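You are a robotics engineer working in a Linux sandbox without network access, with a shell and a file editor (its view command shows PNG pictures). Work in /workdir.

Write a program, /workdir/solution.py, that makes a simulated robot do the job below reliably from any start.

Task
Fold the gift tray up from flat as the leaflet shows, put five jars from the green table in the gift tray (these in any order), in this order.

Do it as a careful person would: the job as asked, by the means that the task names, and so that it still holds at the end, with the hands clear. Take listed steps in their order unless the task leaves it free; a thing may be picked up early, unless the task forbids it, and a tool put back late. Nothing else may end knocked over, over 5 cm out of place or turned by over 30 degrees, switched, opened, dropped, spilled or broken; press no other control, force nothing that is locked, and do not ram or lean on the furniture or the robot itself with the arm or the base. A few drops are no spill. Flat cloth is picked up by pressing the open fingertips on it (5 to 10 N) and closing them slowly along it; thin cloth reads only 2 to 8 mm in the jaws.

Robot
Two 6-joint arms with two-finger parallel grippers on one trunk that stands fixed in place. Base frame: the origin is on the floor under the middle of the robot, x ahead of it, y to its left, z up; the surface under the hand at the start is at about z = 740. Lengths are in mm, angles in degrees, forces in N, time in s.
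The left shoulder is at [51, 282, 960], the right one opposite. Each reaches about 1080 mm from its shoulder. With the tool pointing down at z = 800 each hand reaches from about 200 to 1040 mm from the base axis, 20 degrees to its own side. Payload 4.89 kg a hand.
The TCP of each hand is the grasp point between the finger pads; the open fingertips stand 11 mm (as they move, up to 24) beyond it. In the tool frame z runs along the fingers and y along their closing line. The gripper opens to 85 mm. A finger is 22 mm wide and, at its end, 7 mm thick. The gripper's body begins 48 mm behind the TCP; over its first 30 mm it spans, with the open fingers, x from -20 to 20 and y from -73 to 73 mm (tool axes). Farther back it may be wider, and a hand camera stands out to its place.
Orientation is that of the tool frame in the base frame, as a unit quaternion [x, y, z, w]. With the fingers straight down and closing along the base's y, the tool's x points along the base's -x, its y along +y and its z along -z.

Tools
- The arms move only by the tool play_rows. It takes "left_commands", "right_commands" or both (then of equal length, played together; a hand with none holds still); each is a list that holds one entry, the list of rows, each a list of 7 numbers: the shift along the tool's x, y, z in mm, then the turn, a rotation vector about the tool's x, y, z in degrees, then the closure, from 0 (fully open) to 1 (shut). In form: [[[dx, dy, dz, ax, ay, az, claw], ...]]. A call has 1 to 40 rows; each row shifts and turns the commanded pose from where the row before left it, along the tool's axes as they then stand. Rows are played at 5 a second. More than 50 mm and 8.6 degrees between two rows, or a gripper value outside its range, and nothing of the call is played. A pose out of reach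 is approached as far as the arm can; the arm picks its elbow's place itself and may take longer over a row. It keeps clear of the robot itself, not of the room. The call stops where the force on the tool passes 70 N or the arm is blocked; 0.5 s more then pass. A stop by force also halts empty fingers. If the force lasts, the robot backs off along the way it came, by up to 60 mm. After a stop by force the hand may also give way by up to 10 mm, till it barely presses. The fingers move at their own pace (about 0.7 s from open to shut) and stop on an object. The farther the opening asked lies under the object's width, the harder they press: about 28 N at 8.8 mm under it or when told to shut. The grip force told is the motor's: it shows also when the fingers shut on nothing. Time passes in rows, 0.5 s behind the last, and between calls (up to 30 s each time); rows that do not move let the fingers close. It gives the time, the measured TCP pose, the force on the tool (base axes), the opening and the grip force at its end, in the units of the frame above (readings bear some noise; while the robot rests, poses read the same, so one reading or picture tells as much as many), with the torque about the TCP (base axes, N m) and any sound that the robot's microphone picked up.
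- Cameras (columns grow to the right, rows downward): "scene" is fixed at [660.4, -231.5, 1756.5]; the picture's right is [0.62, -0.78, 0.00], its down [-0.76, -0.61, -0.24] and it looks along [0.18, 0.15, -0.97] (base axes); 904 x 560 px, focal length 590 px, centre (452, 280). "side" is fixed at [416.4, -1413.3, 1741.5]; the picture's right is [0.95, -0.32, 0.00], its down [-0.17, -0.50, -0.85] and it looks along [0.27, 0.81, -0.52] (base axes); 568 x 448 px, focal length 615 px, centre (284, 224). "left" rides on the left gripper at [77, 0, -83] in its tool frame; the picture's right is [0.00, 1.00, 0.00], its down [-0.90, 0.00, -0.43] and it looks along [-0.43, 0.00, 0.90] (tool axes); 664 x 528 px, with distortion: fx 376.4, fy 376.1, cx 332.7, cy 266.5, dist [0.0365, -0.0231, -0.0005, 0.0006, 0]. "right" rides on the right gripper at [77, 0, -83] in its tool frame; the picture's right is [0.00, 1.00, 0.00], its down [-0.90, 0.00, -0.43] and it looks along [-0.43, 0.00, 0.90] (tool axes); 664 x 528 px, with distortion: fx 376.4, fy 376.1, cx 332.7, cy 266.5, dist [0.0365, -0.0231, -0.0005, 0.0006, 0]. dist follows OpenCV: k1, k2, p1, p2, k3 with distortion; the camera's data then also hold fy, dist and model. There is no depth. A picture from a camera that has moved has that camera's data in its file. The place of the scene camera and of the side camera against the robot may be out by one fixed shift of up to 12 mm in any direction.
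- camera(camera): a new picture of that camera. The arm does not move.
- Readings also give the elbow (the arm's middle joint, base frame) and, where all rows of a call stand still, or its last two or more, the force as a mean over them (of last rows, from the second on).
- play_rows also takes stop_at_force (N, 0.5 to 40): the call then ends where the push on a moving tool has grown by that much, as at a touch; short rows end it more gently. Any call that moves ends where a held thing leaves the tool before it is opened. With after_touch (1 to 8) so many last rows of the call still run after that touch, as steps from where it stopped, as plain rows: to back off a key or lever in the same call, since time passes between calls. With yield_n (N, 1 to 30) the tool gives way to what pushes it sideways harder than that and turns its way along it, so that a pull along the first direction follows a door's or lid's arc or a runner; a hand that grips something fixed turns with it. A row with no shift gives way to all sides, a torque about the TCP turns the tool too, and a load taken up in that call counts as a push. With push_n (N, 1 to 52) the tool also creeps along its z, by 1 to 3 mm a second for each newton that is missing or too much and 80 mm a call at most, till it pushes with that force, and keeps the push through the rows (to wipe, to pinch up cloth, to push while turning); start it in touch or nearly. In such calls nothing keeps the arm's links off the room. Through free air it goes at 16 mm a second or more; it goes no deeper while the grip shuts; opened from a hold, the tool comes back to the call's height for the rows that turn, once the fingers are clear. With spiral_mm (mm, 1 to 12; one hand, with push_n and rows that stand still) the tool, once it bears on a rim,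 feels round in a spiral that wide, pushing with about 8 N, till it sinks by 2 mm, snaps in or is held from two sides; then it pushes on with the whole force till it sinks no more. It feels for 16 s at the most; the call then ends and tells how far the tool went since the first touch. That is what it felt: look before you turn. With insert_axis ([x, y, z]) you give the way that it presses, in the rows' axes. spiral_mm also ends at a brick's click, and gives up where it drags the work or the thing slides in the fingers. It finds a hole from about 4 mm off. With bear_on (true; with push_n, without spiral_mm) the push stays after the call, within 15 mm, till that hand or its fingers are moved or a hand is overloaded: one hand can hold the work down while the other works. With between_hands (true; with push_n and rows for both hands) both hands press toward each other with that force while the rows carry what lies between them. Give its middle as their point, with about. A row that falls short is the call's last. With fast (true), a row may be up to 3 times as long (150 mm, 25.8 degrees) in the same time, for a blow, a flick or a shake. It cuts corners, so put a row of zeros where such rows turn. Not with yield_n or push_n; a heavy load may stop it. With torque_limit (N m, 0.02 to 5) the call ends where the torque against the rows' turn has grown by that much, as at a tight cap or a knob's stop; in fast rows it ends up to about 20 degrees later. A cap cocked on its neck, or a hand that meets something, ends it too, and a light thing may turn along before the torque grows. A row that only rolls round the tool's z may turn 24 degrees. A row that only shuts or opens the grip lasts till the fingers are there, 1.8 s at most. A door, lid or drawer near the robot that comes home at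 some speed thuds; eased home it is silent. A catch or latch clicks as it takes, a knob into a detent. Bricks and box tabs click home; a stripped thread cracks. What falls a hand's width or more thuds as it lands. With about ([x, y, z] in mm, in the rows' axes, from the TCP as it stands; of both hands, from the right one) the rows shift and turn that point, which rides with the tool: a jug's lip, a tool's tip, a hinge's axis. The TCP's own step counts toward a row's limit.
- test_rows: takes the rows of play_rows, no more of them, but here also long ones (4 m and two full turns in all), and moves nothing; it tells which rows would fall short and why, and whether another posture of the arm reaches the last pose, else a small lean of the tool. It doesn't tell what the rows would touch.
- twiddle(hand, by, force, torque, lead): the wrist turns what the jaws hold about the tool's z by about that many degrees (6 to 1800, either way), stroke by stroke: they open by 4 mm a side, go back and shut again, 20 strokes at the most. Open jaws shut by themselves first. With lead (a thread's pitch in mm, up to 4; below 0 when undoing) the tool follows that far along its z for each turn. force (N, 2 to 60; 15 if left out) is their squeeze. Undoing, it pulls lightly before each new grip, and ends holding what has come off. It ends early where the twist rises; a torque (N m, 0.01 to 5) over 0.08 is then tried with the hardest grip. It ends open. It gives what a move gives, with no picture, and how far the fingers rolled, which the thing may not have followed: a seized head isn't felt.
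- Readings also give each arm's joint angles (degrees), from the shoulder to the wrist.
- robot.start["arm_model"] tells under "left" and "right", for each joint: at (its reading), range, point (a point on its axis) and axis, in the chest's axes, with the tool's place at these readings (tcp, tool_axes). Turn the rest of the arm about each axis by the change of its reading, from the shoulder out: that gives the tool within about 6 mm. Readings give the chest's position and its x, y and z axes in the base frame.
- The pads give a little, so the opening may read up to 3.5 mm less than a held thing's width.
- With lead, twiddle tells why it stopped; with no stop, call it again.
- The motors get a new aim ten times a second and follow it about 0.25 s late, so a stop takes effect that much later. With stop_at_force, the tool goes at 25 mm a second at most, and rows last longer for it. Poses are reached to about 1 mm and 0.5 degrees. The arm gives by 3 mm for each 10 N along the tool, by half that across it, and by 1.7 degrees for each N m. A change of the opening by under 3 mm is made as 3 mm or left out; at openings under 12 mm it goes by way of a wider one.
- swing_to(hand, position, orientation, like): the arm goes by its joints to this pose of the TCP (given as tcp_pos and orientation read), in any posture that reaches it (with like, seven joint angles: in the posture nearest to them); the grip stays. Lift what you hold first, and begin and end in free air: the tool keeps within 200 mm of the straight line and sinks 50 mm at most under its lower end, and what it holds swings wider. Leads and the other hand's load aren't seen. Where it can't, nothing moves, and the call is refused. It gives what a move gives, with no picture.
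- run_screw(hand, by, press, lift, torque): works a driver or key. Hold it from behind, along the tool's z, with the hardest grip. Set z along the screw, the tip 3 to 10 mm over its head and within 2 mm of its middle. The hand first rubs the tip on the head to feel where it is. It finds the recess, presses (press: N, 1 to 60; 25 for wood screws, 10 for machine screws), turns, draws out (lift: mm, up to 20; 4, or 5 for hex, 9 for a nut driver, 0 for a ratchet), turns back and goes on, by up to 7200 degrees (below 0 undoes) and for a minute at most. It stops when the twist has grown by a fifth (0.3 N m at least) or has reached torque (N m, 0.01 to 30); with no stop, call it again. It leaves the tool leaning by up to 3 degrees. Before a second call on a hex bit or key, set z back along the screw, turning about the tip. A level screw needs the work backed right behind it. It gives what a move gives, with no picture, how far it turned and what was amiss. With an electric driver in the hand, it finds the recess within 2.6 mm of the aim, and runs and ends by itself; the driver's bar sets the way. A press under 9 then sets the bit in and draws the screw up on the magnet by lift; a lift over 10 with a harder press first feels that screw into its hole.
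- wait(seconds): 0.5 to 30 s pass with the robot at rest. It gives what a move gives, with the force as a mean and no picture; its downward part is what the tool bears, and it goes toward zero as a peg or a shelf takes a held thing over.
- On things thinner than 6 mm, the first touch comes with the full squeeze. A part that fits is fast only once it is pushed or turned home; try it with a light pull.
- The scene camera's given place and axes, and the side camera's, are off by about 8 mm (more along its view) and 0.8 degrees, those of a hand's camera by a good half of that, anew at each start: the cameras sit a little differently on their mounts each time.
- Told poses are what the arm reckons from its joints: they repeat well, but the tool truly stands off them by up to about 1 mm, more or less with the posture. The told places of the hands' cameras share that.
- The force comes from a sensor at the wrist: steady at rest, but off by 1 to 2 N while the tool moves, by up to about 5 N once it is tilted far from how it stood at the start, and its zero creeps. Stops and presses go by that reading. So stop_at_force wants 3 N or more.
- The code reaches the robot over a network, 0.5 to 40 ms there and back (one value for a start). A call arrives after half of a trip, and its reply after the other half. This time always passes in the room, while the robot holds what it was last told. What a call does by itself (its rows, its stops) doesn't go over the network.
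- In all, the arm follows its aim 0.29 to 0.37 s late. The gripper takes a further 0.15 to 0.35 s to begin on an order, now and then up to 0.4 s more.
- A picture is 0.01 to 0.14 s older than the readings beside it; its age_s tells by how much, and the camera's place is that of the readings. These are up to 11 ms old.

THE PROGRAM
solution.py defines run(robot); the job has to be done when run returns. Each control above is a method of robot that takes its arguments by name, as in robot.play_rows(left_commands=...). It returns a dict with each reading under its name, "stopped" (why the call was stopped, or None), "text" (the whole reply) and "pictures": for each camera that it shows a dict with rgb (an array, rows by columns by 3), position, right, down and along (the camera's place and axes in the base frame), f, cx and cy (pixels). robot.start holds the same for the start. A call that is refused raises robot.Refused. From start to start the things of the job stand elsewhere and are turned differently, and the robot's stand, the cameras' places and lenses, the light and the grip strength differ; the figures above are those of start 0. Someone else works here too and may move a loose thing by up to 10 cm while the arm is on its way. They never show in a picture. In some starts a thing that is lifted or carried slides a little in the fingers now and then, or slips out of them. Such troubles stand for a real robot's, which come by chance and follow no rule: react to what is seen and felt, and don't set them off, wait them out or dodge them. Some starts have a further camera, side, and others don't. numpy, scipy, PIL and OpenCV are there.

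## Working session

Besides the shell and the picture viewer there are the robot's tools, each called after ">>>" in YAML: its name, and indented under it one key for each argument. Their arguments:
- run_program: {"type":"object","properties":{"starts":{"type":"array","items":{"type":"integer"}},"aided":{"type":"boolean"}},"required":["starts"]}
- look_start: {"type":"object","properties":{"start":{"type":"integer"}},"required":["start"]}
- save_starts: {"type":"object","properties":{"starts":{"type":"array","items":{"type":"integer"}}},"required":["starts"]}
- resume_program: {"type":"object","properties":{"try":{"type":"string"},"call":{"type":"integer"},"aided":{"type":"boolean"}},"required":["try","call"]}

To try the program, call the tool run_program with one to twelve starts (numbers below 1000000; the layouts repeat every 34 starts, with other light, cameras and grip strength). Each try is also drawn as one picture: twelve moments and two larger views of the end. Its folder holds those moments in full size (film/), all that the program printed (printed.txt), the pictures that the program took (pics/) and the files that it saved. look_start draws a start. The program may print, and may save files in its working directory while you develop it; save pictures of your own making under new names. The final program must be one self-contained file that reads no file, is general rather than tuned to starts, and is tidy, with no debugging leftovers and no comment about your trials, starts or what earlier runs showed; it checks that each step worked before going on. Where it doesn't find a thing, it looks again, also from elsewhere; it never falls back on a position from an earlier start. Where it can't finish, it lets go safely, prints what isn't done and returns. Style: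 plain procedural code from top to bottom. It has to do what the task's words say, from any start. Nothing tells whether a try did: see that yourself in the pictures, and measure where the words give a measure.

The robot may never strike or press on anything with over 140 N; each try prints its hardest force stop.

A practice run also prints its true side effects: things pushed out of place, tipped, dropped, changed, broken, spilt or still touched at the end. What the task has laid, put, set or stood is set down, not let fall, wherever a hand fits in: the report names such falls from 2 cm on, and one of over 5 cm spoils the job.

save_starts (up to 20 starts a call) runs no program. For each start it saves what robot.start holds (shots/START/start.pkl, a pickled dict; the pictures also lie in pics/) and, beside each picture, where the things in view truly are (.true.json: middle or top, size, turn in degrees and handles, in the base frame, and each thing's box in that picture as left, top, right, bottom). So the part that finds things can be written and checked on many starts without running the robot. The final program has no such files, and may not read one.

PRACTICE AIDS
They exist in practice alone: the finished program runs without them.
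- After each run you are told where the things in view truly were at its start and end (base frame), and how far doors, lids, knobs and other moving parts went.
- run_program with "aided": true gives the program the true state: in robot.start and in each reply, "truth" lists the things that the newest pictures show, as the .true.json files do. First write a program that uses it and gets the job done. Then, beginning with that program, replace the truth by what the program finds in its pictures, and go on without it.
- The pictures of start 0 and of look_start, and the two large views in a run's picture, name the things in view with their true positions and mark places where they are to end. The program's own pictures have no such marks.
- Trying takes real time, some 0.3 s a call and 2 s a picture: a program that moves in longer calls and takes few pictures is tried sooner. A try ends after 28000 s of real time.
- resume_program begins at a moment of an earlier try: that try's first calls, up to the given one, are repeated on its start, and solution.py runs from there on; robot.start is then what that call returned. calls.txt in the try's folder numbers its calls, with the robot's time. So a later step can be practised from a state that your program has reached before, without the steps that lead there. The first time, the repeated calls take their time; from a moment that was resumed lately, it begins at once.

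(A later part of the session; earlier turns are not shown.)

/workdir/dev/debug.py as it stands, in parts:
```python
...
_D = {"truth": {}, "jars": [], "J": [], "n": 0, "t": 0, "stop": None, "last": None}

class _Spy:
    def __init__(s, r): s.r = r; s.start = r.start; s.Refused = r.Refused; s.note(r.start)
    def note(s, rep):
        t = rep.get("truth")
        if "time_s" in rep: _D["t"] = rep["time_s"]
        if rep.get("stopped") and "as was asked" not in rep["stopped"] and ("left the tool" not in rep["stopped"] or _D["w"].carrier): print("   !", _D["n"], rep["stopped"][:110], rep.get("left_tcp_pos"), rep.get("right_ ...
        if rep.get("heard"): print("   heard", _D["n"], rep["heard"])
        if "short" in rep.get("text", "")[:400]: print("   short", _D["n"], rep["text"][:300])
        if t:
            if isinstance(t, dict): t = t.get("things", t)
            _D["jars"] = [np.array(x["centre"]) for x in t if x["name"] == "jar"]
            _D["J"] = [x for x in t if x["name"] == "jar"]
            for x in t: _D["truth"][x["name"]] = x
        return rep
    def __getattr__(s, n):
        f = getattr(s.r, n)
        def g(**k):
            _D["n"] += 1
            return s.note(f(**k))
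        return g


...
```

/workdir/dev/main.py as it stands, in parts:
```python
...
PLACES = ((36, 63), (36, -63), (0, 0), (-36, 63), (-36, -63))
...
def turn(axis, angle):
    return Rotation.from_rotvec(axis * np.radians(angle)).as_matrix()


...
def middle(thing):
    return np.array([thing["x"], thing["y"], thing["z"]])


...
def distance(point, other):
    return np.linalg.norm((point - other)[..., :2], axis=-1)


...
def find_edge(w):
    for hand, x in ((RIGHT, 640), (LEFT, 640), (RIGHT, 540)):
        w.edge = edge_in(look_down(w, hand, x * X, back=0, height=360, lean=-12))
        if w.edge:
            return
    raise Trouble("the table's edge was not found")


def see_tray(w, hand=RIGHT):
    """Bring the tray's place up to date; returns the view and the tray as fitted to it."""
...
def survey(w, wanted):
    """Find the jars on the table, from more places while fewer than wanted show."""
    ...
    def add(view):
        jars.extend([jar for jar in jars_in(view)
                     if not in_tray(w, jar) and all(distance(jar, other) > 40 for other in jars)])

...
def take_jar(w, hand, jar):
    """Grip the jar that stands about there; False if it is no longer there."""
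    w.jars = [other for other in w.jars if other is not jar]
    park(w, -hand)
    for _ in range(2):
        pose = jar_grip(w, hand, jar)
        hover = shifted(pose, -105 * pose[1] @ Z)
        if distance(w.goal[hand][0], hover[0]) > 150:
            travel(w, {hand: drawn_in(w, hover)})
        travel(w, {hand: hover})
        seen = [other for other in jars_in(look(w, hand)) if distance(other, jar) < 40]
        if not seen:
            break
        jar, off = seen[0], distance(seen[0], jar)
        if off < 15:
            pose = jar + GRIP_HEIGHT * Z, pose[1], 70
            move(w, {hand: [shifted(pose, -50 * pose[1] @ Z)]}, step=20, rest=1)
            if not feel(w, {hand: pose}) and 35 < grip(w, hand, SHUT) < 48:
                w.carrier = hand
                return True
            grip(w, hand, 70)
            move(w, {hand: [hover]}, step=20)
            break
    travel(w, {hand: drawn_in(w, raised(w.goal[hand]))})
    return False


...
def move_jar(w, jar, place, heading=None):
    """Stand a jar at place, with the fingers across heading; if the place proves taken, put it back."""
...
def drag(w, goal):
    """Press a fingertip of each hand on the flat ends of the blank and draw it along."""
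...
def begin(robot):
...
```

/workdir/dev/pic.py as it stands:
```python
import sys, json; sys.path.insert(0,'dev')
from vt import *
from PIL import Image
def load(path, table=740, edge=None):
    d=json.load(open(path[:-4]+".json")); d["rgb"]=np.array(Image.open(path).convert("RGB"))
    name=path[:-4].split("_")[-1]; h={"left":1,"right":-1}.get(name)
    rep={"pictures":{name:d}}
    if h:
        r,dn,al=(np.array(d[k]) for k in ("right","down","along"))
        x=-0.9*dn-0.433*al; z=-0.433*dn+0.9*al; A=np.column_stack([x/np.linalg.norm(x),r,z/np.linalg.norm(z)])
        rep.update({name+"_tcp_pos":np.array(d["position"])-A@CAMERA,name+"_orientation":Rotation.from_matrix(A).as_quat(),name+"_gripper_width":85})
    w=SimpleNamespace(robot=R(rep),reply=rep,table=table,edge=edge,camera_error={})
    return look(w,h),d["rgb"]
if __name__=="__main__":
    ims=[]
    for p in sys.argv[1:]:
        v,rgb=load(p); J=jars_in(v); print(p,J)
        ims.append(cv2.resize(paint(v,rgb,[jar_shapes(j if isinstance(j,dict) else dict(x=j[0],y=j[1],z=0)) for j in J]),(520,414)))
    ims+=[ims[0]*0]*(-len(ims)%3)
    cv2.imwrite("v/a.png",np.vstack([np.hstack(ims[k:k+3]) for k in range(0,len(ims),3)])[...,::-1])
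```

```bash
cd /workdir && python3 - <<'EOF'
s = open('dev/main.py').read()
s = s.replace("all(distance(jar, other) > 40 for other in jars)])", "all(distance(jar, other) > 50 for other in jars)])")
s = s.replace("if distance(other, jar) < 40]", "if distance(other, jar) < 45]")
open('dev/main.py', 'w').write(s)
d = open('dev/debug.py').read()
d = d.replace('''class _Spy:''', '''_print = print


def print(*a):
    with open("log.txt", "a") as f: _print(*a, file=f)
    if str(a[0]).startswith(("Done", "Not done", "The ", "END")): _print(*a)


class _Spy:''')
open('dev/debug.py', 'w').write(d)
EOF
cat > dev/e8.py <<'EOF'


def run(robot):
    w = begin(_Spy(robot))
    find_edge(w)
    w.tray["x"] = w.edge["x"] + 200
    see_tray(w)
    survey(w, 5)
    print("truth", [tuple(j["centre"][:2]) for j in _D["J"]])
    drag(w, dict(w.tray))
    see_tray(w)
    for a, b in PLACES[:3]:
        if not w.jars: break
        hand = move_jar(w, min(w.jars, key=lambda jar: jar[0]), middle(w.tray) + turn(Z, w.tray["yaw"]) @ (a - 30, b, 0), w.tray["yaw"])
    see_tray(w, hand)
    print("truth", [tuple(j["centre"]) + (j["tilt"],) for j in _D["J"]])
EOF
./mk e8
```

```text
(no output)
```

>>> run_program:
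  starts: [1,2,3,4,5,6,7,8]
  aided: true

```text
start 1: the program ran to its end; ended at 124 s after 59 calls; force stops 0; side effects: none; picture: runs/021_start1/film.png
truly, at the start (base frame, mm): gift tray middle [717.0, -38.0, 741.0], turned -81.0 degrees; jar middle [925.0, 205.0, 769.0], turned -54.0 degrees; gift tray inside top [721.0, -37.0, 743.0], turned -81.0 degrees; jar middle [745.0, -457.0, 769.0], turned -81.0 degrees; jar middle [709.0, 311.0, 769.0], turned -87.0 degrees; jar middle [893.0, -359.0, 769.0], turned -98.0 degrees; jar middle [775.0, 222.0, 769.0], turned -98.0 degrees; gift tray right inner wall middle [749.0, -239.0, 741.0], turned to 0.0 degrees (shut 90.0, open 0.0); gift tray left front ear middle [592.0, 93.0, 741.0], turned to 0.0 degrees (shut 90.0, open 0.0); gift tray right wall top middle [745.0, -210.0, 741.0], turned to 0.0 degrees (shut 90.0, open 0.0); gift tray right front ear middle [640.0, -201.0, 741.0], turned to 0.0 degrees (shut 90.0, open 0.0); gift tray left inner wall middle [684.0, 164.0, 741.0], turned to 0.0 degrees (shut 90.0, open 0.0); gift tray left wall top middle [689.0, 135.0, 741.0], turned to 0.0 degrees (shut 90.0, open 0.0); gift tray right outer wall middle [740.0, -181.0, 741.0], turned to 0.0 degrees (shut 90.0, open 0.0); gift tray left outer wall middle [693.0, 105.0, 741.0], turned to 0.0 degrees (shut 90.0, open 0.0); gift tray right back ear middle [841.0, -169.0, 741.0], turned to 0.0 degrees (shut 90.0, open 0.0)
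truly, at the end (base frame, mm): gift tray middle [717.0, -37.0, 741.0], turned -81.0 degrees; jar middle [710.0, 24.0, 772.0], turned -68.0 degrees; gift tray inside top [721.0, -37.0, 743.0], turned -81.0 degrees; jar middle [731.0, -101.0, 772.0], turned -70.0 degrees; jar middle [685.0, -45.0, 772.0], turned -73.0 degrees; jar middle [893.0, -359.0, 769.0], turned -98.0 degrees; jar middle [925.0, 205.0, 769.0], turned -54.0 degrees; gift tray back wall middle [819.0, -21.0, 741.0], turned to 0.0 degrees (shut 90.0, open 0.0); gift tray front wall middle [615.0, -54.0, 741.0], turned to 0.0 degrees (shut 90.0, open 0.0); gift tray right outer wall middle [740.0, -181.0, 742.0], turned to 0.0 degrees (shut 90.0, open 0.0); gift tray left outer wall middle [693.0, 106.0, 742.0], turned to 0.1 degrees (shut 90.0, open 0.0); gift tray right wall top middle [745.0, -210.0, 742.0], turned to 0.1 degrees (shut 90.0, open 0.0); gift tray right back ear middle [842.0, -168.0, 742.0], turned to 0.0 degrees (shut 90.0, open 0.0); gift tray left wall top middle [689.0, 135.0, 742.0], turned to 0.1 degrees (shut 90.0, open 0.0); gift tray left back ear middle [793.0, 126.0, 742.0], turned to 0.0 degrees (shut 90.0, open 0.0); gift tray right front ear middle [641.0, -201.0, 742.0], turned to 0.0 degrees (shut 90.0, open 0.0)
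truly, parts that move: gift tray right inner wall turns from 90 (shut) to 0 (open) degrees: 0 at the start, 0 to 0 on the way, 0 at the end; gift tray left front ear turns from 90 (shut) to 0 (open) degrees: 0 at the start, 0 to 0 on the way, 0 at the end; gift tray right wall top turns from 90 (shut) to 0 (open) degrees: 0 at the start, 0 to 0.1 on the way, 0.1 at the end; gift tray right front ear turns from 90 (shut) to 0 (open) degrees: 0 at the start, 0 to 0 on the way, 0 at the end; gift tray left inner wall turns from 90 (shut) to 0 (open) degrees: 0 at the start, 0 to 0 on the way, -0 at the end; gift tray left wall top turns from 90 (shut) to 0 (open) degrees: 0 at the start, 0 to 0.1 on the way, 0.1 at the end; gift tray right outer wall turns from 90 (shut) to 0 (open) degrees: 0 at the start, 0 to 0 on the way, 0 at the end; gift tray left outer wall turns from 90 (shut) to 0 (open) degrees: 0 at the start, 0 to 0.1 on the way, 0.1 at the end

start 2: the program ran to its end; ended at 119 s after 59 calls; force stops 0; side effects: none; picture: runs/021_start2/film.png
truly, at the start (base frame, mm): gift tray middle [858.0, -1.0, 741.0], turned -74.0 degrees; jar middle [914.0, 347.0, 769.0], turned -94.0 degrees; gift tray inside top [862.0, 0.0, 743.0], turned -74.0 degrees; jar middle [782.0, -364.0, 769.0], turned -91.0 degrees; jar middle [861.0, 263.0, 769.0], turned -79.0 degrees; jar middle [909.0, -381.0, 769.0], turned -107.0 degrees; jar middle [750.0, 268.0, 769.0], turned -78.0 degrees; gift tray right front ear middle [802.0, -173.0, 741.0], turned to 0.0 degrees (shut 90.0, open 0.0); gift tray front wall middle [759.0, -30.0, 741.0], turned to 0.0 degrees (shut 90.0, open 0.0); gift tray left inner wall middle [801.0, 195.0, 741.0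], turned to 0.0 degrees (shut 90.0, open 0.0); gift tray left front ear middle [719.0, 114.0, 741.0], turned to 0.0 degrees (shut 90.0, open 0.0); gift tray left wall top middle [809.0, 167.0, 741.0], turned to 0.0 degrees (shut 90.0, open 0.0); gift tray right outer wall middle [898.0, -140.0, 741.0], turned to 0.0 degrees (shut 90.0, open 0.0); gift tray left outer wall middle [818.0, 138.0, 741.0], turned to 0.0 degrees (shut 90.0, open 0.0); gift tray right wall top middle [907.0, -169.0, 741.0], turned to 0.0 degrees (shut 90.0, open 0.0); gift tray right inner wall middle [915.0, -197.0, 741.0], turned to 0.0 degrees (shut 90.0, open 0.0)
truly, at the end (base frame, mm): gift tray middle [858.0, -2.0, 741.0], turned -74.0 degrees; jar middle [857.0, 72.0, 772.0], turned -48.0 degrees; gift tray inside top [862.0, -1.0, 743.0], turned -74.0 degrees; jar middle [881.0, -54.0, 772.0], turned -77.0 degrees; jar middle [845.0, 2.0, 772.0], turned -80.0 degrees; jar middle [909.0, -381.0, 769.0], turned -107.0 degrees; jar middle [914.0, 347.0, 769.0], turned -94.0 degrees; gift tray front wall middle [759.0, -31.0, 741.0], turned to 0.0 degrees (shut 90.0, open 0.0); gift tray left front ear middle [719.0, 113.0, 741.0], turned to 0.0 degrees (shut 90.0, open 0.0); gift tray left outer wall middle [818.0, 137.0, 742.0], turned to 0.1 degrees (shut 90.0, open 0.0); gift tray left wall top middle [809.0, 166.0, 742.0], turned to 0.1 degrees (shut 90.0, open 0.0); gift tray right front ear middle [803.0, -174.0, 742.0], turned to 0.0 degrees (shut 90.0, open 0.0); gift tray left inner wall middle [801.0, 194.0, 742.0], turned to -0.0 degrees (shut 90.0, open 0.0); gift tray back wall middle [957.0, 27.0, 741.0], turned to 0.0 degrees (shut 90.0, open 0.0); gift tray right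 outer wall middle [899.0, -141.0, 742.0], turned to 0.0 degrees (shut 90.0, open 0.0); gift tray left back ear middle [914.0, 170.0, 742.0], turned to 0.0 degrees (shut 90.0, open 0.0)
truly, parts that move: gift tray right front ear turns from 90 (shut) to 0 (open) degrees: 0 at the start, 0 to 0 on the way, 0 at the end; gift tray front wall turns from 90 (shut) to 0 (open) degrees: 0 at the start, 0 to 0 on the way, 0 at the end; gift tray left inner wall turns from 90 (shut) to 0 (open) degrees: 0 at the start, 0 to 0 on the way, -0 at the end; gift tray left front ear turns from 90 (shut) to 0 (open) degrees: 0 at the start, 0 to 0 on the way, 0 at the end; gift tray left wall top turns from 90 (shut) to 0 (open) degrees: 0 at the start, 0 to 0.1 on the way, 0.1 at the end; gift tray right outer wall turns from 90 (shut) to 0 (open) degrees: 0 at the start, 0 to 0 on the way, 0 at the end; gift tray left outer wall turns from 90 (shut) to 0 (open) degrees: 0 at the start, 0 to 0.1 on the way, 0.1 at the end; gift tray right wall top turns from 90 (shut) to 0 (open) degrees: 0 at the start, 0 to 0 on the way, 0 at the end

start 3: the program ran to its end; ended at 105 s after 53 calls; force stops 0; side effects: none; picture: runs/021_start3/film.png
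truly, at the start (base frame, mm): gift tray middle [779.0, -20.0, 741.0], turned 84.0 degrees; jar middle [758.0, -326.0, 769.0], turned -52.0 degrees; gift tray inside top [775.0, -19.0, 743.0], turned 84.0 degrees; jar middle [706.0, 253.0, 769.0], turned -126.0 degrees; jar middle [811.0, 303.0, 769.0], turned -141.0 degrees; jar middle [994.0, 248.0, 769.0], turned -54.0 degrees; jar middle [834.0, -370.0, 769.0], turned -72.0 degrees; gift tray left back ear middle [661.0, -157.0, 741.0], turned to 0.0 degrees (shut 90.0, open 0.0); gift tray right back ear middle [694.0, 140.0, 741.0], turned to 0.0 degrees (shut 90.0, open 0.0); gift tray left inner wall middle [757.0, -223.0, 741.0], turned to 0.0 degrees (shut 90.0, open 0.0); gift tray right inner wall middle [801.0, 183.0, 741.0], turned to 0.0 degrees (shut 90.0, open 0.0); gift tray left wall top middle [760.0, -193.0, 741.0], turned to 0.0 degrees (shut 90.0, open 0.0); gift tray left outer wall middle [763.0, -164.0, 741.0], turned to 0.0 degrees (shut 90.0, open 0.0); gift tray right wall top middle [798.0, 154.0, 741.0], turned to 0.0 degrees (shut 90.0, open 0.0); gift tray back wall middle [676.0, -8.0, 741.0], turned to 0.0 degrees (shut 90.0, open 0.0); gift tray right outer wall middle [795.0, 125.0, 741.0], turned to 0.0 degrees (shut 90.0, open 0.0)
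truly, at the end (base frame, mm): gift tray middle [779.0, -20.0, 741.0], turned 84.0 degrees; jar middle [771.0, -87.0, 772.0], turned -67.0 degrees; gift tray inside top [775.0, -19.0, 743.0], turned 84.0 degrees; jar middle [744.0, -21.0, 772.0], turned -140.0 degrees; jar middle [651.0, 295.0, 769.0], turned -134.0 degrees; jar middle [994.0, 248.0, 769.0], turned -54.0 degrees; jar middle [834.0, -370.0, 769.0], turned -72.0 degrees; gift tray back wall middle [676.0, -8.0, 741.0], turned to 0.0 degrees (shut 90.0, open 0.0); gift tray front wall middle [882.0, -31.0, 741.0], turned to 0.0 degrees (shut 90.0, open 0.0); gift tray left outer wall middle [763.0, -164.0, 742.0], turned to 0.1 degrees (shut 90.0, open 0.0); gift tray right outer wall middle [795.0, 125.0, 742.0], turned to 0.0 degrees (shut 90.0, open 0.0); gift tray left back ear middle [661.0, -157.0, 742.0], turned to 0.0 degrees (shut 90.0, open 0.0); gift tray left wall top middle [760.0, -193.0, 742.0], turned to 0.1 degrees (shut 90.0, open 0.0); gift tray right back ear middle [694.0, 140.0, 742.0], turned to 0.0 degrees (shut 90.0, open 0.0); gift tray right wall top middle [798.0, 154.0, 742.0], turned to 0.0 degrees (shut 90.0, open 0.0); gift tray left front ear middle [864.0, -179.0, 741.0], turned to 0.0 degrees (shut 90.0, open 0.0)
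truly, parts that move: gift tray left back ear turns from 90 (shut) to 0 (open) degrees: 0 at the start, 0 to 0 on the way, 0 at the end; gift tray right back ear turns from 90 (shut) to 0 (open) degrees: 0 at the start, 0 to 0 on the way, 0 at the end; gift tray left inner wall turns from 90 (shut) to 0 (open) degrees: 0 at the start, 0 to 0 on the way, -0 at the end; gift tray right inner wall turns from 90 (shut) to 0 (open) degrees: 0 at the start, 0 to 0 on the way, -0 at the end; gift tray left wall top turns from 90 (shut) to 0 (open) degrees: 0 at the start, 0 to 0.1 on the way, 0.1 at the end; gift tray left outer wall turns from 90 (shut) to 0 (open) degrees: 0 at the start, 0 to 0.1 on the way, 0.1 at the end; gift tray right wall top turns from 90 (shut) to 0 (open) degrees: 0 at the start, 0 to 0 on the way, 0 at the end; gift tray back wall turns from 90 (shut) to 0 (open) degrees: 0 at the start, 0 to 0 on the way, 0 at the end

start 4: the program crashed; ended at 13 s after 8 calls; force stops 0; side effects: none; picture: runs/021_start4/film.png
truly, at the start (base frame, mm): gift tray middle [824.0, 91.0, 741.0], turned -76.0 degrees; jar middle [898.0, -210.0, 769.0], turned -116.0 degrees; gift tray inside top [827.0, 92.0, 743.0], turned -76.0 degrees; jar middle [960.0, 271.0, 769.0], turned -105.0 degrees; jar middle [841.0, 414.0, 769.0], turned -91.0 degrees; jar middle [744.0, 358.0, 769.0], turned -93.0 degrees; jar middle [789.0, -304.0, 769.0], turned -100.0 degrees; gift tray left front ear middle [688.0, 211.0, 741.0], turned to 0.0 degrees (shut 90.0, open 0.0); gift tray left inner wall middle [774.0, 289.0, 741.0], turned to 0.0 degrees (shut 90.0, open 0.0); gift tray left wall top middle [781.0, 260.0, 741.0], turned to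 0.0 degrees (shut 90.0, open 0.0); gift tray left outer wall middle [788.0, 231.0, 741.0], turned to 0.0 degrees (shut 90.0, open 0.0); gift tray front wall middle [724.0, 66.0, 741.0], turned to 0.0 degrees (shut 90.0, open 0.0); gift tray left back ear middle [886.0, 261.0, 741.0], turned to 0.0 degrees (shut 90.0, open 0.0)
truly, at the end (base frame, mm): gift tray middle [824.0, 91.0, 741.0], turned -76.0 degrees; jar middle [898.0, -210.0, 769.0], turned -116.0 degrees; gift tray inside top [827.0, 92.0, 743.0], turned -76.0 degrees; jar middle [960.0, 271.0, 769.0], turned -105.0 degrees; jar middle [841.0, 414.0, 769.0], turned -91.0 degrees; jar middle [744.0, 358.0, 769.0], turned -93.0 degrees; jar middle [789.0, -304.0, 769.0], turned -100.0 degrees; gift tray front wall middle [724.0, 66.0, 741.0], turned to 0.0 degrees (shut 90.0, open 0.0); gift tray left front ear middle [688.0, 211.0, 741.0], turned to 0.0 degrees (shut 90.0, open 0.0); gift tray left outer wall middle [788.0, 231.0, 741.0], turned to 0.0 degrees (shut 90.0, open 0.0); gift tray back wall middle [924.0, 116.0, 741.0], turned to 0.0 degrees (shut 90.0, open 0.0); gift tray right front ear middle [761.0, -79.0, 741.0], turned to 0.0 degrees (shut 90.0, open 0.0); gift tray left wall top middle [781.0, 260.0, 741.0], turned to 0.0 degrees (shut 90.0, open 0.0); gift tray right outer wall middle [859.0, -50.0, 741.0], turned to 0.0 degrees (shut 90.0, open 0.0); gift tray left inner wall middle [774.0, 289.0, 741.0], turned to 0.0 degrees (shut 90.0, open 0.0); gift tray right wall top middle [866.0, -79.0, 741.0], turned to 0.0 degrees (shut 90.0, open 0.0)
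truly, parts that move: gift tray left front ear turns from 90 (shut) to 0 (open) degrees: 0 at the start, 0 to 0 on the way, 0 at the end; gift tray left inner wall turns from 90 (shut) to 0 (open) degrees: 0 at the start, 0 to 0 on the way, 0 at the end; gift tray left wall top turns from 90 (shut) to 0 (open) degrees: 0 at the start, 0 to 0 on the way, 0 at the end; gift tray left outer wall turns from 90 (shut) to 0 (open) degrees: 0 at the start, 0 to 0 on the way, 0 at the end; gift tray front wall turns from 90 (shut) to 0 (open) degrees: 0 at the start, 0 to 0 on the way, 0 at the end; gift tray left back ear turns from 90 (shut) to 0 (open) degrees: 0 at the start, 0 to 0 on the way, 0 at the end; gift tray right front ear turns from 90 (shut) to 0 (open) degrees: 0 at the start, 0 to 0 on the way, 0 at the end; gift tray right outer wall turns from 90 (shut) to 0 (open) degrees: 0 at the start, 0 to 0 on the way, 0 at the end
Traceback (most recent call last):
  File "solution.py", line 1004, in run
    see_tray(w)
    ~~~~~~~~^^^
  File "solution.py", line 963, in g
    r = f(w, *a, **k)
  File "solution.py", line 419, in see_tray
    view = look_down(w, hand, middle(w.tray))
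  File "solution.py", line 403, in look_down
    travel(w, {hand: (position, axes, OPEN)})
    ~~~~~~^^^^^^^^^^^^^^^^^^^^^^^^^^^^^^^^^^^
  File "solution.py", line 222, in travel
    raise Trouble("a hand cannot reach its place")
<run_path>.Trouble: a hand cannot reach its place

start 5: the program ran to its end; ended at 115 s after 56 calls; force stops 0; side effects: none; picture: runs/021_start5/film.png
truly, at the start (base frame, mm): gift tray middle [797.0, -15.0, 741.0], turned 133.0 degrees; jar middle [770.0, -235.0, 769.0], turned -60.0 degrees; gift tray inside top [794.0, -18.0, 743.0], turned 133.0 degrees; jar middle [810.0, 273.0, 769.0], turned -110.0 degrees; jar middle [767.0, -396.0, 769.0], turned -94.0 degrees; jar middle [954.0, 232.0, 769.0], turned -95.0 degrees; jar middle [961.0, 354.0, 769.0], turned -121.0 degrees; gift tray back wall middle [721.0, -86.0, 741.0], turned to 0.0 degrees (shut 90.0, open 0.0); gift tray left back ear middle [824.0, -194.0, 741.0], turned to 0.0 degrees (shut 90.0, open 0.0); gift tray right inner wall middle [658.0, 134.0, 741.0], turned to 0.0 degrees (shut 90.0, open 0.0); gift tray right back ear middle [621.0, 25.0, 741.0], turned to 0.0 degrees (shut 90.0, open 0.0); gift tray right wall top middle [678.0, 113.0, 741.0], turned to 0.0 degrees (shut 90.0, open 0.0); gift tray right outer wall middle [699.0, 91.0, 741.0], turned to 0.0 degrees (shut 90.0, open 0.0); gift tray right front ear middle [770.0, 163.0, 741.0], turned to 0.0 degrees (shut 90.0, open 0.0); gift tray left outer wall middle [896.0, -122.0, 741.0], turned to 0.0 degrees (shut 90.0, open 0.0); gift tray left wall top middle [916.0, -144.0, 741.0], turned to 0.0 degrees (shut 90.0, open 0.0)
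truly, at the end (base frame, mm): gift tray middle [797.0, -15.0, 741.0], turned 133.0 degrees; jar middle [750.0, 32.0, 772.0], turned -52.0 degrees; gift tray inside top [794.0, -18.0, 743.0], turned 133.0 degrees; jar middle [838.0, -59.0, 772.0], turned -48.0 degrees; jar middle [770.0, -36.0, 772.0], turned -57.0 degrees; jar middle [954.0, 232.0, 769.0], turned -95.0 degrees; jar middle [961.0, 354.0, 769.0], turned -121.0 degrees; gift tray back wall middle [721.0, -85.0, 741.0], turned to 0.0 degrees (shut 90.0, open 0.0); gift tray right outer wall middle [698.0, 91.0, 742.0], turned to 0.0 degrees (shut 90.0, open 0.0); gift tray front wall middle [873.0, 55.0, 741.0], turned to 0.0 degrees (shut 90.0, open 0.0); gift tray right back ear middle [621.0, 25.0, 742.0], turned to 0.0 degrees (shut 90.0, open 0.0); gift tray right wall top middle [678.0, 113.0, 742.0], turned to 0.1 degrees (shut 90.0, open 0.0); gift tray left outer wall middle [896.0, -122.0, 742.0], turned to 0.0 degrees (shut 90.0, open 0.0); gift tray right front ear middle [770.0, 163.0, 742.0], turned to 0.0 degrees (shut 90.0, open 0.0); gift tray right inner wall middle [658.0, 134.0, 742.0], turned to -0.0 degrees (shut 90.0, open 0.0); gift tray left back ear middle [824.0, -194.0, 742.0], turned to 0.0 degrees (shut 90.0, open 0.0)
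truly, parts that move: gift tray back wall turns from 90 (shut) to 0 (open) degrees: 0 at the start, 0 to 0 on the way, 0 at the end; gift tray left back ear turns from 90 (shut) to 0 (open) degrees: 0 at the start, 0 to 0 on the way, 0 at the end; gift tray right inner wall turns from 90 (shut) to 0 (open) degrees: 0 at the start, 0 to 0 on the way, -0 at the end; gift tray right back ear turns from 90 (shut) to 0 (open) degrees: 0 at the start, 0 to 0 on the way, 0 at the end; gift tray right wall top turns from 90 (shut) to 0 (open) degrees: 0 at the start, 0 to 0.1 on the way, 0.1 at the end; gift tray right outer wall turns from 90 (shut) to 0 (open) degrees: 0 at the start, 0 to 0 on the way, 0 at the end; gift tray right front ear turns from 90 (shut) to 0 (open) degrees: 0 at the start, 0 to 0 on the way, 0 at the end; gift tray left outer wall turns from 90 (shut) to 0 (open) degrees: 0 at the start, 0 to 0 on the way, 0 at the end

start 6: the program ran to its end; ended at 115 s after 57 calls; force stops 0; side effects: none; picture: runs/021_start6/film.png
truly, at the start (base frame, mm): gift tray middle [764.0, -17.0, 741.0], turned -67.0 degrees; jar middle [807.0, 307.0, 769.0], turned -134.0 degrees; gift tray inside top [767.0, -15.0, 743.0], turned -67.0 degrees; jar middle [877.0, -294.0, 769.0], turned -62.0 degrees; jar middle [973.0, -389.0, 769.0], turned -35.0 degrees; jar middle [989.0, 277.0, 769.0], turned -57.0 degrees; jar middle [782.0, 387.0, 769.0], turned -69.0 degrees; gift tray right front ear middle [727.0, -194.0, 741.0], turned to 0.0 degrees (shut 90.0, open 0.0); gift tray front wall middle [668.0, -56.0, 741.0], turned to 0.0 degrees (shut 90.0, open 0.0); gift tray left inner wall middle [686.0, 172.0, 741.0], turned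 to 0.0 degrees (shut 90.0, open 0.0); gift tray left wall top middle [697.0, 145.0, 741.0], turned to 0.0 degrees (shut 90.0, open 0.0); gift tray right outer wall middle [819.0, -151.0, 741.0], turned to 0.0 degrees (shut 90.0, open 0.0); gift tray right wall top middle [831.0, -178.0, 741.0], turned to 0.0 degrees (shut 90.0, open 0.0); gift tray right inner wall middle [842.0, -205.0, 741.0], turned to 0.0 degrees (shut 90.0, open 0.0); gift tray left outer wall middle [708.0, 117.0, 741.0], turned to 0.0 degrees (shut 90.0, open 0.0); gift tray left back ear middle [801.0, 160.0, 741.0], turned to 0.0 degrees (shut 90.0, open 0.0)
truly, at the end (base frame, mm): gift tray middle [764.0, -17.0, 741.0], turned -67.0 degrees; jar middle [737.0, 38.0, 772.0], turned 1.0 degrees; gift tray inside top [768.0, -15.0, 743.0], turned -67.0 degrees; jar middle [787.0, -78.0, 772.0], turned -103.0 degrees; jar middle [734.0, -32.0, 772.0], turned -48.0 degrees; jar middle [989.0, 277.0, 769.0], turned -57.0 degrees; jar middle [973.0, -389.0, 769.0], turned -35.0 degrees; gift tray front wall middle [669.0, -56.0, 741.0], turned to 0.0 degrees (shut 90.0, open 0.0); gift tray back wall middle [859.0, 23.0, 741.0], turned to 0.0 degrees (shut 90.0, open 0.0); gift tray right outer wall middle [820.0, -151.0, 742.0], turned to 0.0 degrees (shut 90.0, open 0.0); gift tray left outer wall middle [708.0, 117.0, 742.0], turned to 0.0 degrees (shut 90.0, open 0.0); gift tray right wall top middle [831.0, -178.0, 742.0], turned to 0.0 degrees (shut 90.0, open 0.0); gift tray right front ear middle [727.0, -194.0, 742.0], turned to 0.0 degrees (shut 90.0, open 0.0); gift tray left wall top middle [697.0, 145.0, 742.0], turned to 0.1 degrees (shut 90.0, open 0.0); gift tray left front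 ear middle [613.0, 82.0, 742.0], turned to 0.0 degrees (shut 90.0, open 0.0); gift tray right back ear middle [915.0, -116.0, 742.0], turned to 0.0 degrees (shut 90.0, open 0.0)
truly, parts that move: gift tray right front ear turns from 90 (shut) to 0 (open) degrees: 0 at the start, 0 to 0 on the way, 0 at the end; gift tray front wall turns from 90 (shut) to 0 (open) degrees: 0 at the start, 0 to 0 on the way, 0 at the end; gift tray left inner wall turns from 90 (shut) to 0 (open) degrees: 0 at the start, 0 to 0 on the way, -0 at the end; gift tray left wall top turns from 90 (shut) to 0 (open) degrees: 0 at the start, 0 to 0.1 on the way, 0.1 at the end; gift tray right outer wall turns from 90 (shut) to 0 (open) degrees: 0 at the start, 0 to 0 on the way, 0 at the end; gift tray right wall top turns from 90 (shut) to 0 (open) degrees: 0 at the start, 0 to 0 on the way, 0 at the end; gift tray right inner wall turns from 90 (shut) to 0 (open) degrees: 0 at the start, 0 to 0 on the way, -0 at the end; gift tray left outer wall turns from 90 (shut) to 0 (open) degrees: 0 at the start, 0 to 0 on the way, 0 at the end

start 7: the program crashed; ended at 58 s after 33 calls; force stops 0; side effects: none; picture: runs/021_start7/film.png
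truly, at the start (base frame, mm): gift tray middle [826.0, 88.0, 741.0], turned -96.0 degrees; jar middle [1056.0, -302.0, 769.0], turned -96.0 degrees; gift tray inside top [830.0, 88.0, 743.0], turned -96.0 degrees; jar middle [825.0, -226.0, 769.0], turned -86.0 degrees; jar middle [855.0, 341.0, 769.0], turned -111.0 degrees; jar middle [982.0, 458.0, 769.0], turned -97.0 degrees; jar middle [997.0, 251.0, 769.0], turned -121.0 degrees; gift tray left front ear middle [739.0, 247.0, 741.0], turned to 0.0 degrees (shut 90.0, open 0.0); gift tray right front ear middle [710.0, -50.0, 741.0], turned to 0.0 degrees (shut 90.0, open 0.0); gift tray left inner wall middle [846.0, 292.0, 741.0], turned to 0.0 degrees (shut 90.0, open 0.0); gift tray left wall top middle [843.0, 263.0, 741.0], turned to 0.0 degrees (shut 90.0, open 0.0); gift tray left outer wall middle [840.0, 233.0, 741.0], turned to 0.0 degrees (shut 90.0, open 0.0); gift tray right inner wall middle [806.0, -115.0, 741.0], turned to 0.0 degrees (shut 90.0, open 0.0); gift tray front wall middle [723.0, 99.0, 741.0], turned to 0.0 degrees (shut 90.0, open 0.0); gift tray right wall top middle [809.0, -86.0, 741.0], turned to 0.0 degrees (shut 90.0, open 0.0); gift tray right outer wall middle [812.0, -56.0, 741.0], turned to 0.0 degrees (shut 90.0, open 0.0)
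truly, at the end (base frame, mm): gift tray middle [826.0, 88.0, 741.0], turned -96.0 degrees; jar middle [831.0, 72.0, 772.0], turned -102.0 degrees; gift tray inside top [829.0, 88.0, 743.0], turned -96.0 degrees; jar middle [997.0, 251.0, 769.0], turned -121.0 degrees; jar middle [855.0, 341.0, 769.0], turned -111.0 degrees; jar middle [982.0, 458.0, 769.0], turned -97.0 degrees; jar middle [1056.0, -302.0, 769.0], turned -96.0 degrees; gift tray back wall middle [928.0, 78.0, 741.0], turned to -0.0 degrees (shut 90.0, open 0.0); gift tray front wall middle [723.0, 98.0, 742.0], turned to 0.0 degrees (shut 90.0, open 0.0); gift tray right outer wall middle [811.0, -56.0, 741.0], turned to -0.0 degrees (shut 90.0, open 0.0); gift tray right wall top middle [808.0, -86.0, 742.0], turned to 0.1 degrees (shut 90.0, open 0.0); gift tray left outer wall middle [840.0, 233.0, 741.0], turned to -0.0 degrees (shut 90.0, open 0.0); gift tray right back ear middle [912.0, -70.0, 742.0], turned to 0.0 degrees (shut 90.0, open 0.0); gift tray right front ear middle [710.0, -50.0, 742.0], turned to 0.0 degrees (shut 90.0, open 0.0); gift tray right inner wall middle [805.0, -115.0, 742.0], turned to -0.0 degrees (shut 90.0, open 0.0); gift tray left wall top middle [843.0, 262.0, 742.0], turned to 0.0 degrees (shut 90.0, open 0.0)
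truly, parts that move: gift tray left front ear turns from 90 (shut) to 0 (open) degrees: 0 at the start, 0 to 0 on the way, 0 at the end; gift tray right front ear turns from 90 (shut) to 0 (open) degrees: 0 at the start, 0 to 0 on the way, 0 at the end; gift tray left inner wall turns from 90 (shut) to 0 (open) degrees: 0 at the start, 0 to 0 on the way, -0 at the end; gift tray left wall top turns from 90 (shut) to 0 (open) degrees: 0 at the start, 0 to 0 on the way, 0 at the end; gift tray left outer wall turns from 90 (shut) to 0 (open) degrees: 0 at the start, 0 to 0 on the way, -0 at the end; gift tray right inner wall turns from 90 (shut) to 0 (open) degrees: 0 at the start, 0 to 0 on the way, -0 at the end; gift tray front wall turns from 90 (shut) to 0 (open) degrees: 0 at the start, 0 to 0 on the way, 0 at the end; gift tray right wall top turns from 90 (shut) to 0 (open) degrees: 0 at the start, 0 to 0.1 on the way, 0.1 at the end
Traceback (most recent call last):
  File "solution.py", line 1011, in run
    hand = move_jar(w, min(w.jars, key=lambda jar: jar[0]), middle(w.tray) + turn(Z, w.tray["yaw"]) @ (a - 30, b, 0), w.tray["yaw"])
  File "solution.py", line 963, in g
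    r = f(w, *a, **k)
  File "solution.py", line 560, in move_jar
    let_go(w)
    ~~~~~~^^^
  File "solution.py", line 545, in let_go
    travel(w, {hand: drawn_in(w, raised(w.goal[hand]))})
    ~~~~~~^^^^^^^^^^^^^^^^^^^^^^^^^^^^^^^^^^^^^^^^^^^^^^
  File "solution.py", line 222, in travel
    raise Trouble("a hand cannot reach its place")
<run_path>.Trouble: a hand cannot reach its place

start 8: the program ran to its end; ended at 107 s after 56 calls; force stops 0; side effects: gift jar was dropped, not set down; jar was let fall 7 cm into its place; picture: runs/021_start8/film.png
truly, at the start (base frame, mm): gift tray middle [807.0, 14.0, 741.0], turned 78.0 degrees; jar middle [790.0, 375.0, 769.0], turned -111.0 degrees; gift tray inside top [803.0, 15.0, 743.0], turned 78.0 degrees; jar middle [710.0, 309.0, 769.0], turned -133.0 degrees; jar middle [930.0, -342.0, 769.0], turned -37.0 degrees; jar middle [1030.0, 318.0, 769.0], turned -53.0 degrees; jar middle [924.0, -222.0, 769.0], turned -93.0 degrees; gift tray left back ear middle [677.0, -112.0, 741.0], turned to 0.0 degrees (shut 90.0, open 0.0); gift tray left inner wall middle [766.0, -186.0, 741.0], turned to 0.0 degrees (shut 90.0, open 0.0); gift tray left wall top middle [772.0, -157.0, 741.0], turned to 0.0 degrees (shut 90.0, open 0.0); gift tray left outer wall middle [778.0, -128.0, 741.0], turned to 0.0 degrees (shut 90.0, open 0.0); gift tray right back ear middle [737.0, 181.0, 741.0], turned to 0.0 degrees (shut 90.0, open 0.0); gift tray back wall middle [706.0, 35.0, 741.0], turned to 0.0 degrees (shut 90.0, open 0.0); gift tray left front ear middle [877.0, -153.0, 741.0], turned to 0.0 degrees (shut 90.0, open 0.0)
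truly, at the end (base frame, mm): gift tray middle [808.0, 13.0, 741.0], turned 78.0 degrees; jar middle [825.0, 77.0, 772.0], turned -135.0 degrees; gift tray inside top [804.0, 14.0, 743.0], turned 78.0 degrees; jar middle [747.0, 408.0, 761.0], turned -131.0 degrees; jar middle [778.0, 22.0, 772.0], turned -117.0 degrees; jar middle [1030.0, 318.0, 769.0], turned -53.0 degrees; jar middle [930.0, -342.0, 769.0], turned -37.0 degrees; gift tray back wall middle [706.0, 34.0, 741.0], turned to 0.0 degrees (shut 90.0, open 0.0); gift tray left outer wall middle [778.0, -129.0, 742.0], turned to 0.0 degrees (shut 90.0, open 0.0); gift tray front wall middle [909.0, -8.0, 741.0], turned to 0.0 degrees (shut 90.0, open 0.0); gift tray left back ear middle [678.0, -113.0, 742.0], turned to 0.0 degrees (shut 90.0, open 0.0); gift tray right outer wall middle [837.0, 155.0, 742.0], turned to 0.0 degrees (shut 90.0, open 0.0); gift tray right back ear middle [738.0, 180.0, 742.0], turned to 0.0 degrees (shut 90.0, open 0.0); gift tray left wall top middle [773.0, -158.0, 742.0], turned to 0.0 degrees (shut 90.0, open 0.0); gift tray right wall top middle [843.0, 184.0, 742.0], turned to 0.1 degrees (shut 90.0, open 0.0); gift tray left inner wall middle [767.0, -187.0, 742.0], turned to -0.0 degrees (shut 90.0, open 0.0)
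truly, parts that move: gift tray left back ear turns from 90 (shut) to 0 (open) degrees: 0 at the start, 0 to 0 on the way, 0 at the end; gift tray left inner wall turns from 90 (shut) to 0 (open) degrees: 0 at the start, 0 to 0 on the way, -0 at the end; gift tray left wall top turns from 90 (shut) to 0 (open) degrees: 0 at the start, 0 to 0 on the way, 0 at the end; gift tray left outer wall turns from 90 (shut) to 0 (open) degrees: 0 at the start, 0 to 0 on the way, 0 at the end; gift tray right back ear turns from 90 (shut) to 0 (open) degrees: 0 at the start, 0 to 0 on the way, 0 at the end; gift tray back wall turns from 90 (shut) to 0 (open) degrees: 0 at the start, 0 to 0 on the way, 0 at the end; gift tray left front ear turns from 90 (shut) to 0 (open) degrees: 0 at the start, 0 to 0 on the way, 0 at the end; gift tray right outer wall turns from 90 (shut) to 0 (open) degrees: 0 at the start, 0 to 0 on the way, 0 at the end
```

```bash
cd /workdir; ls runs/021_start8; for i in 3 7 8; do echo == $i; cut -c1-230 runs/021_start$i/log.txt; done; grep -h -E "take_jar|lower_jar|drag" runs/021_start{1,2,5,6}/log.txt | cut -c1-100
```

```text
calls.txt
film
film.png
log.txt
pics
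printed.txt
solution.py
== 3
[0-3 5s] find_edge 559 0.0
[3-5 7s] see_tray 774,-23,-6.3  err -5.4,-3.3,-0.3
[5-8 11s] survey 704,259 988,254 808,308 754,-329 830,-375
truth [(758.0, -326.0), (706.0, 253.0), (811.0, 303.0), (994.0, 248.0), (834.0, -370.0)]
[8-14 23s] drag table 740.2
[14-17 29s] see_tray 774,-24,-6.4  err -5.3,-3.6,-0.4
[17-26 48s] take_jar False [704.  259.1 153. ] w=85.1
[17-26 48s] move_jar [786.6  38.3   0. ] 758,-326 651,295 811,303 994,248 834,-370
[26-32 60s] take_jar True [ 757.9 -327.8   48. ] w=42.9
[34-35 69s] lower_jar 50.6 w=42.9
[26-38 74s] move_jar [772.7 -86.9   0. ] 771,-87 651,295 811,303 994,248 834,-370
[38-45 89s] take_jar True [811.7 306.4  48. ] w=42.9
[47-48 98s] lower_jar 51.8 w=42.9
[38-51 103s] move_jar [743.9 -20.3   0. ] 771,-87 744,-21 651,295 994,248 834,-370
[51-53 105s] see_tray 777,-14,-6.6  err -1.6,5.7,-0.6
truth [(771.0, -87.0, 772.0, 0), (744.0, -21.0, 772.0, 0), (651.0, 295.0, 769.0, 0), (994.0, 248.0, 769.0, 0), (834.0, -370.0, 769.0, 0)]
== 7
[0-3 5s] find_edge 611 -0.4
[3-7 9s] see_tray 822,88,-6.0  err -4.1,-0.1,0.0
[7-10 13s] survey 976,451 999,247 853,334 823,-227 1052,-304
truth [(1056.0, -302.0), (825.0, -226.0), (855.0, 341.0), (982.0, 458.0), (997.0, 251.0)]
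[10-16 26s] drag table 740.6
[16-19 32s] see_tray 822,88,-6.0  err -4.2,-0.3,0.0
[19-25 43s] take_jar True [ 824.5 -227.2   48. ] w=43.1
[27-28 53s] lower_jar 52.0 w=43.1
== 8
[0-3 5s] find_edge 562 0.2
[3-7 9s] see_tray 805,18,-11.4  err -2.4,3.6,0.6
[7-10 12s] survey 1031,316 791,373 711,306 925,-218 933,-339
truth [(790.0, 375.0), (710.0, 309.0), (930.0, -342.0), (1030.0, 318.0), (924.0, -222.0)]
[10-16 25s] drag table 741.0
[16-19 31s] see_tray 805,16,-11.4  err -2.7,3.4,0.6
[19-25 44s] take_jar True [708.7 307.8  48. ] w=42.9
[27-28 53s] lower_jar 51.8 w=42.9
[19-31 58s] move_jar [823.7  76.9   0. ] 825,77 790,375 930,-342 1030,318 924,-222
[31-37 69s] take_jar True [788.6 373.6  48. ] w=43.2
   ! 38 stopped in row 6 (left hand): the held thing left the tool; the commanded pose is now the measured one [789.0, 373.4, 866.6] [619.8, -340.2, 1131.2]
[31-41 76s] move_jar [798.7 -46.6   0. ] 825,77 747,408/21T91 930,-342 1030,318 924,-222
[41-48 90s] take_jar True [ 920.5 -216.5   48. ] w=43.2
[50-51 100s] lower_jar 51.2 w=43.2
[41-54 105s] move_jar [775.9  22.3   0. ] 825,77 747,408/21T91 778,22 1030,318 930,-342
[54-56 107s] see_tray 806,17,-11.4  err -2.4,3.5,0.6
truth [(825.0, 77.0, 772.0, 0), (747.0, 408.0, 761.0, 91), (778.0, 22.0, 772.0, 0), (1030.0, 318.0, 769.0, 0), (930.0, -342.0, 769.0, 0)]
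[10-16 27s] drag table 740.4
[19-25 47s] take_jar True [710.6 311.7  48. ] w=42.9
[27-28 56s] lower_jar 50.5 w=42.9
[31-38 76s] take_jar True [ 747.7 -461.4   48. ] w=42.9
[40-41 87s] lower_jar 52.0 w=42.9
[44-51 107s] take_jar True [777.4 221.8  48. ] w=42.2
[53-54 116s] lower_jar 51.6 w=42.2
[10-16 26s] drag table 741.6
[19-25 45s] take_jar True [744.8 269.4  48. ] w=42.9
[27-28 54s] lower_jar 51.2 w=42.9
[31-38 73s] take_jar True [ 787.9 -355.9   48. ] w=42.9
[40-41 83s] lower_jar 51.9 w=42.9
[44-51 103s] take_jar True [855.8 261.2  48. ] w=42.9
[53-54 112s] lower_jar 54.2 w=42.9
[8-14 24s] drag table 740.4
[17-23 42s] take_jar True [ 772.2 -392.4   48. ] w=42.8
[25-26 53s] lower_jar 52.6 w=42.8
[29-35 69s] take_jar True [ 774.  -229.8   48. ] w=42.8
[37-38 77s] lower_jar 51.8 w=42.8
[41-48 97s] take_jar True [814.3 267.1  48. ] w=42.8
[50-51 107s] lower_jar 51.4 w=42.8
[8-14 22s] drag table 741.4
[17-24 43s] take_jar True [782.7 384.3  48. ] w=42.4
[26-27 53s] lower_jar 51.5 w=42.4
[30-36 68s] take_jar True [809.7 305.7  48. ] w=42.9
[38-39 78s] lower_jar 50.7 w=42.9
[42-49 98s] take_jar True [ 874.8 -295.9   48. ] w=42.9
[51-52 108s] lower_jar 51.2 w=42.9
```

```bash
cd /workdir
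cat > dev/col.py <<'EOF'
import sys; sys.path.insert(0,'dev')
from pic import *
ims=[]
for p in sys.argv[1:]:
    v,rgb=load(p)
    shade=np.log(cv2.GaussianBlur(rgb.astype(np.float32),(0,0),0.8)+8); red,blue=shade[...,0]-shade[...,1],shade[...,2]-shade[...,1]
    red=red-np.median(red[v.green]); 
    print(p, np.histogram(red[v.amber],np.arange(0.3,1.3,0.05))[0])
    im=rgb.copy(); im[v.amber]=cv2.applyColorMap(np.clip((red-0.4)/0.8*255,0,255).astype(np.uint8),cv2.COLORMAP_JET)[...,::-1][v.amber]
    ims.append(cv2.resize(im,(400,318))); ims.append(cv2.resize(rgb,(400,318)))
ims+=[ims[0]*0]*(-len(ims)%4)
cv2.imwrite("v/a.png",np.vstack([np.hstack(ims[k:k+4]) for k in range(0,len(ims),4)])[...,::-1])
EOF
ls runs/021_start8/pics/*left.png runs/021_start6/pics/*left.png | tr '\n' ' '; python3 dev/col.py runs/018_start0/pics/045_left.png $(ls runs/021_start8/pics/*left.png | sed -n 3p) $(ls runs/021_start6/pics/*left.png | sed -n 4p) $(ls runs/021_start2/pics/*left.png | sed -n 4p)
```

```text
runs/021_start6/pics/000_left.png runs/021_start6/pics/008_left.png runs/021_start6/pics/026_left.png runs/021_start6/pics/042_left.png runs/021_start8/pics/000_left.png runs/021_start8/pics/011_left.png runs/021_start8/pics/028_left.png runs/021_start8/pics/044_left.png runs/018_start0/pics/045_left.png [ 196  218  249  327  714 1266  583   28    0    0    0    0    0    0    0    0    0    0    0]
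runs/021_start8/pics/028_left.png [ 336  336  397 3083 1936  630  804   56    0    0    0    0    0    0    0    0    0    0    0]
runs/021_start6/pics/042_left.png [ 452  408  449 4117 1820  251  641  337   10    0    0    0    0    0    0    0    0    0    0]
runs/021_start2/pics/063_left.png [ 343  370  379 2353 3448 2069 1423  360   52    1    0    0    0    0    0    0    0    0    0]
```

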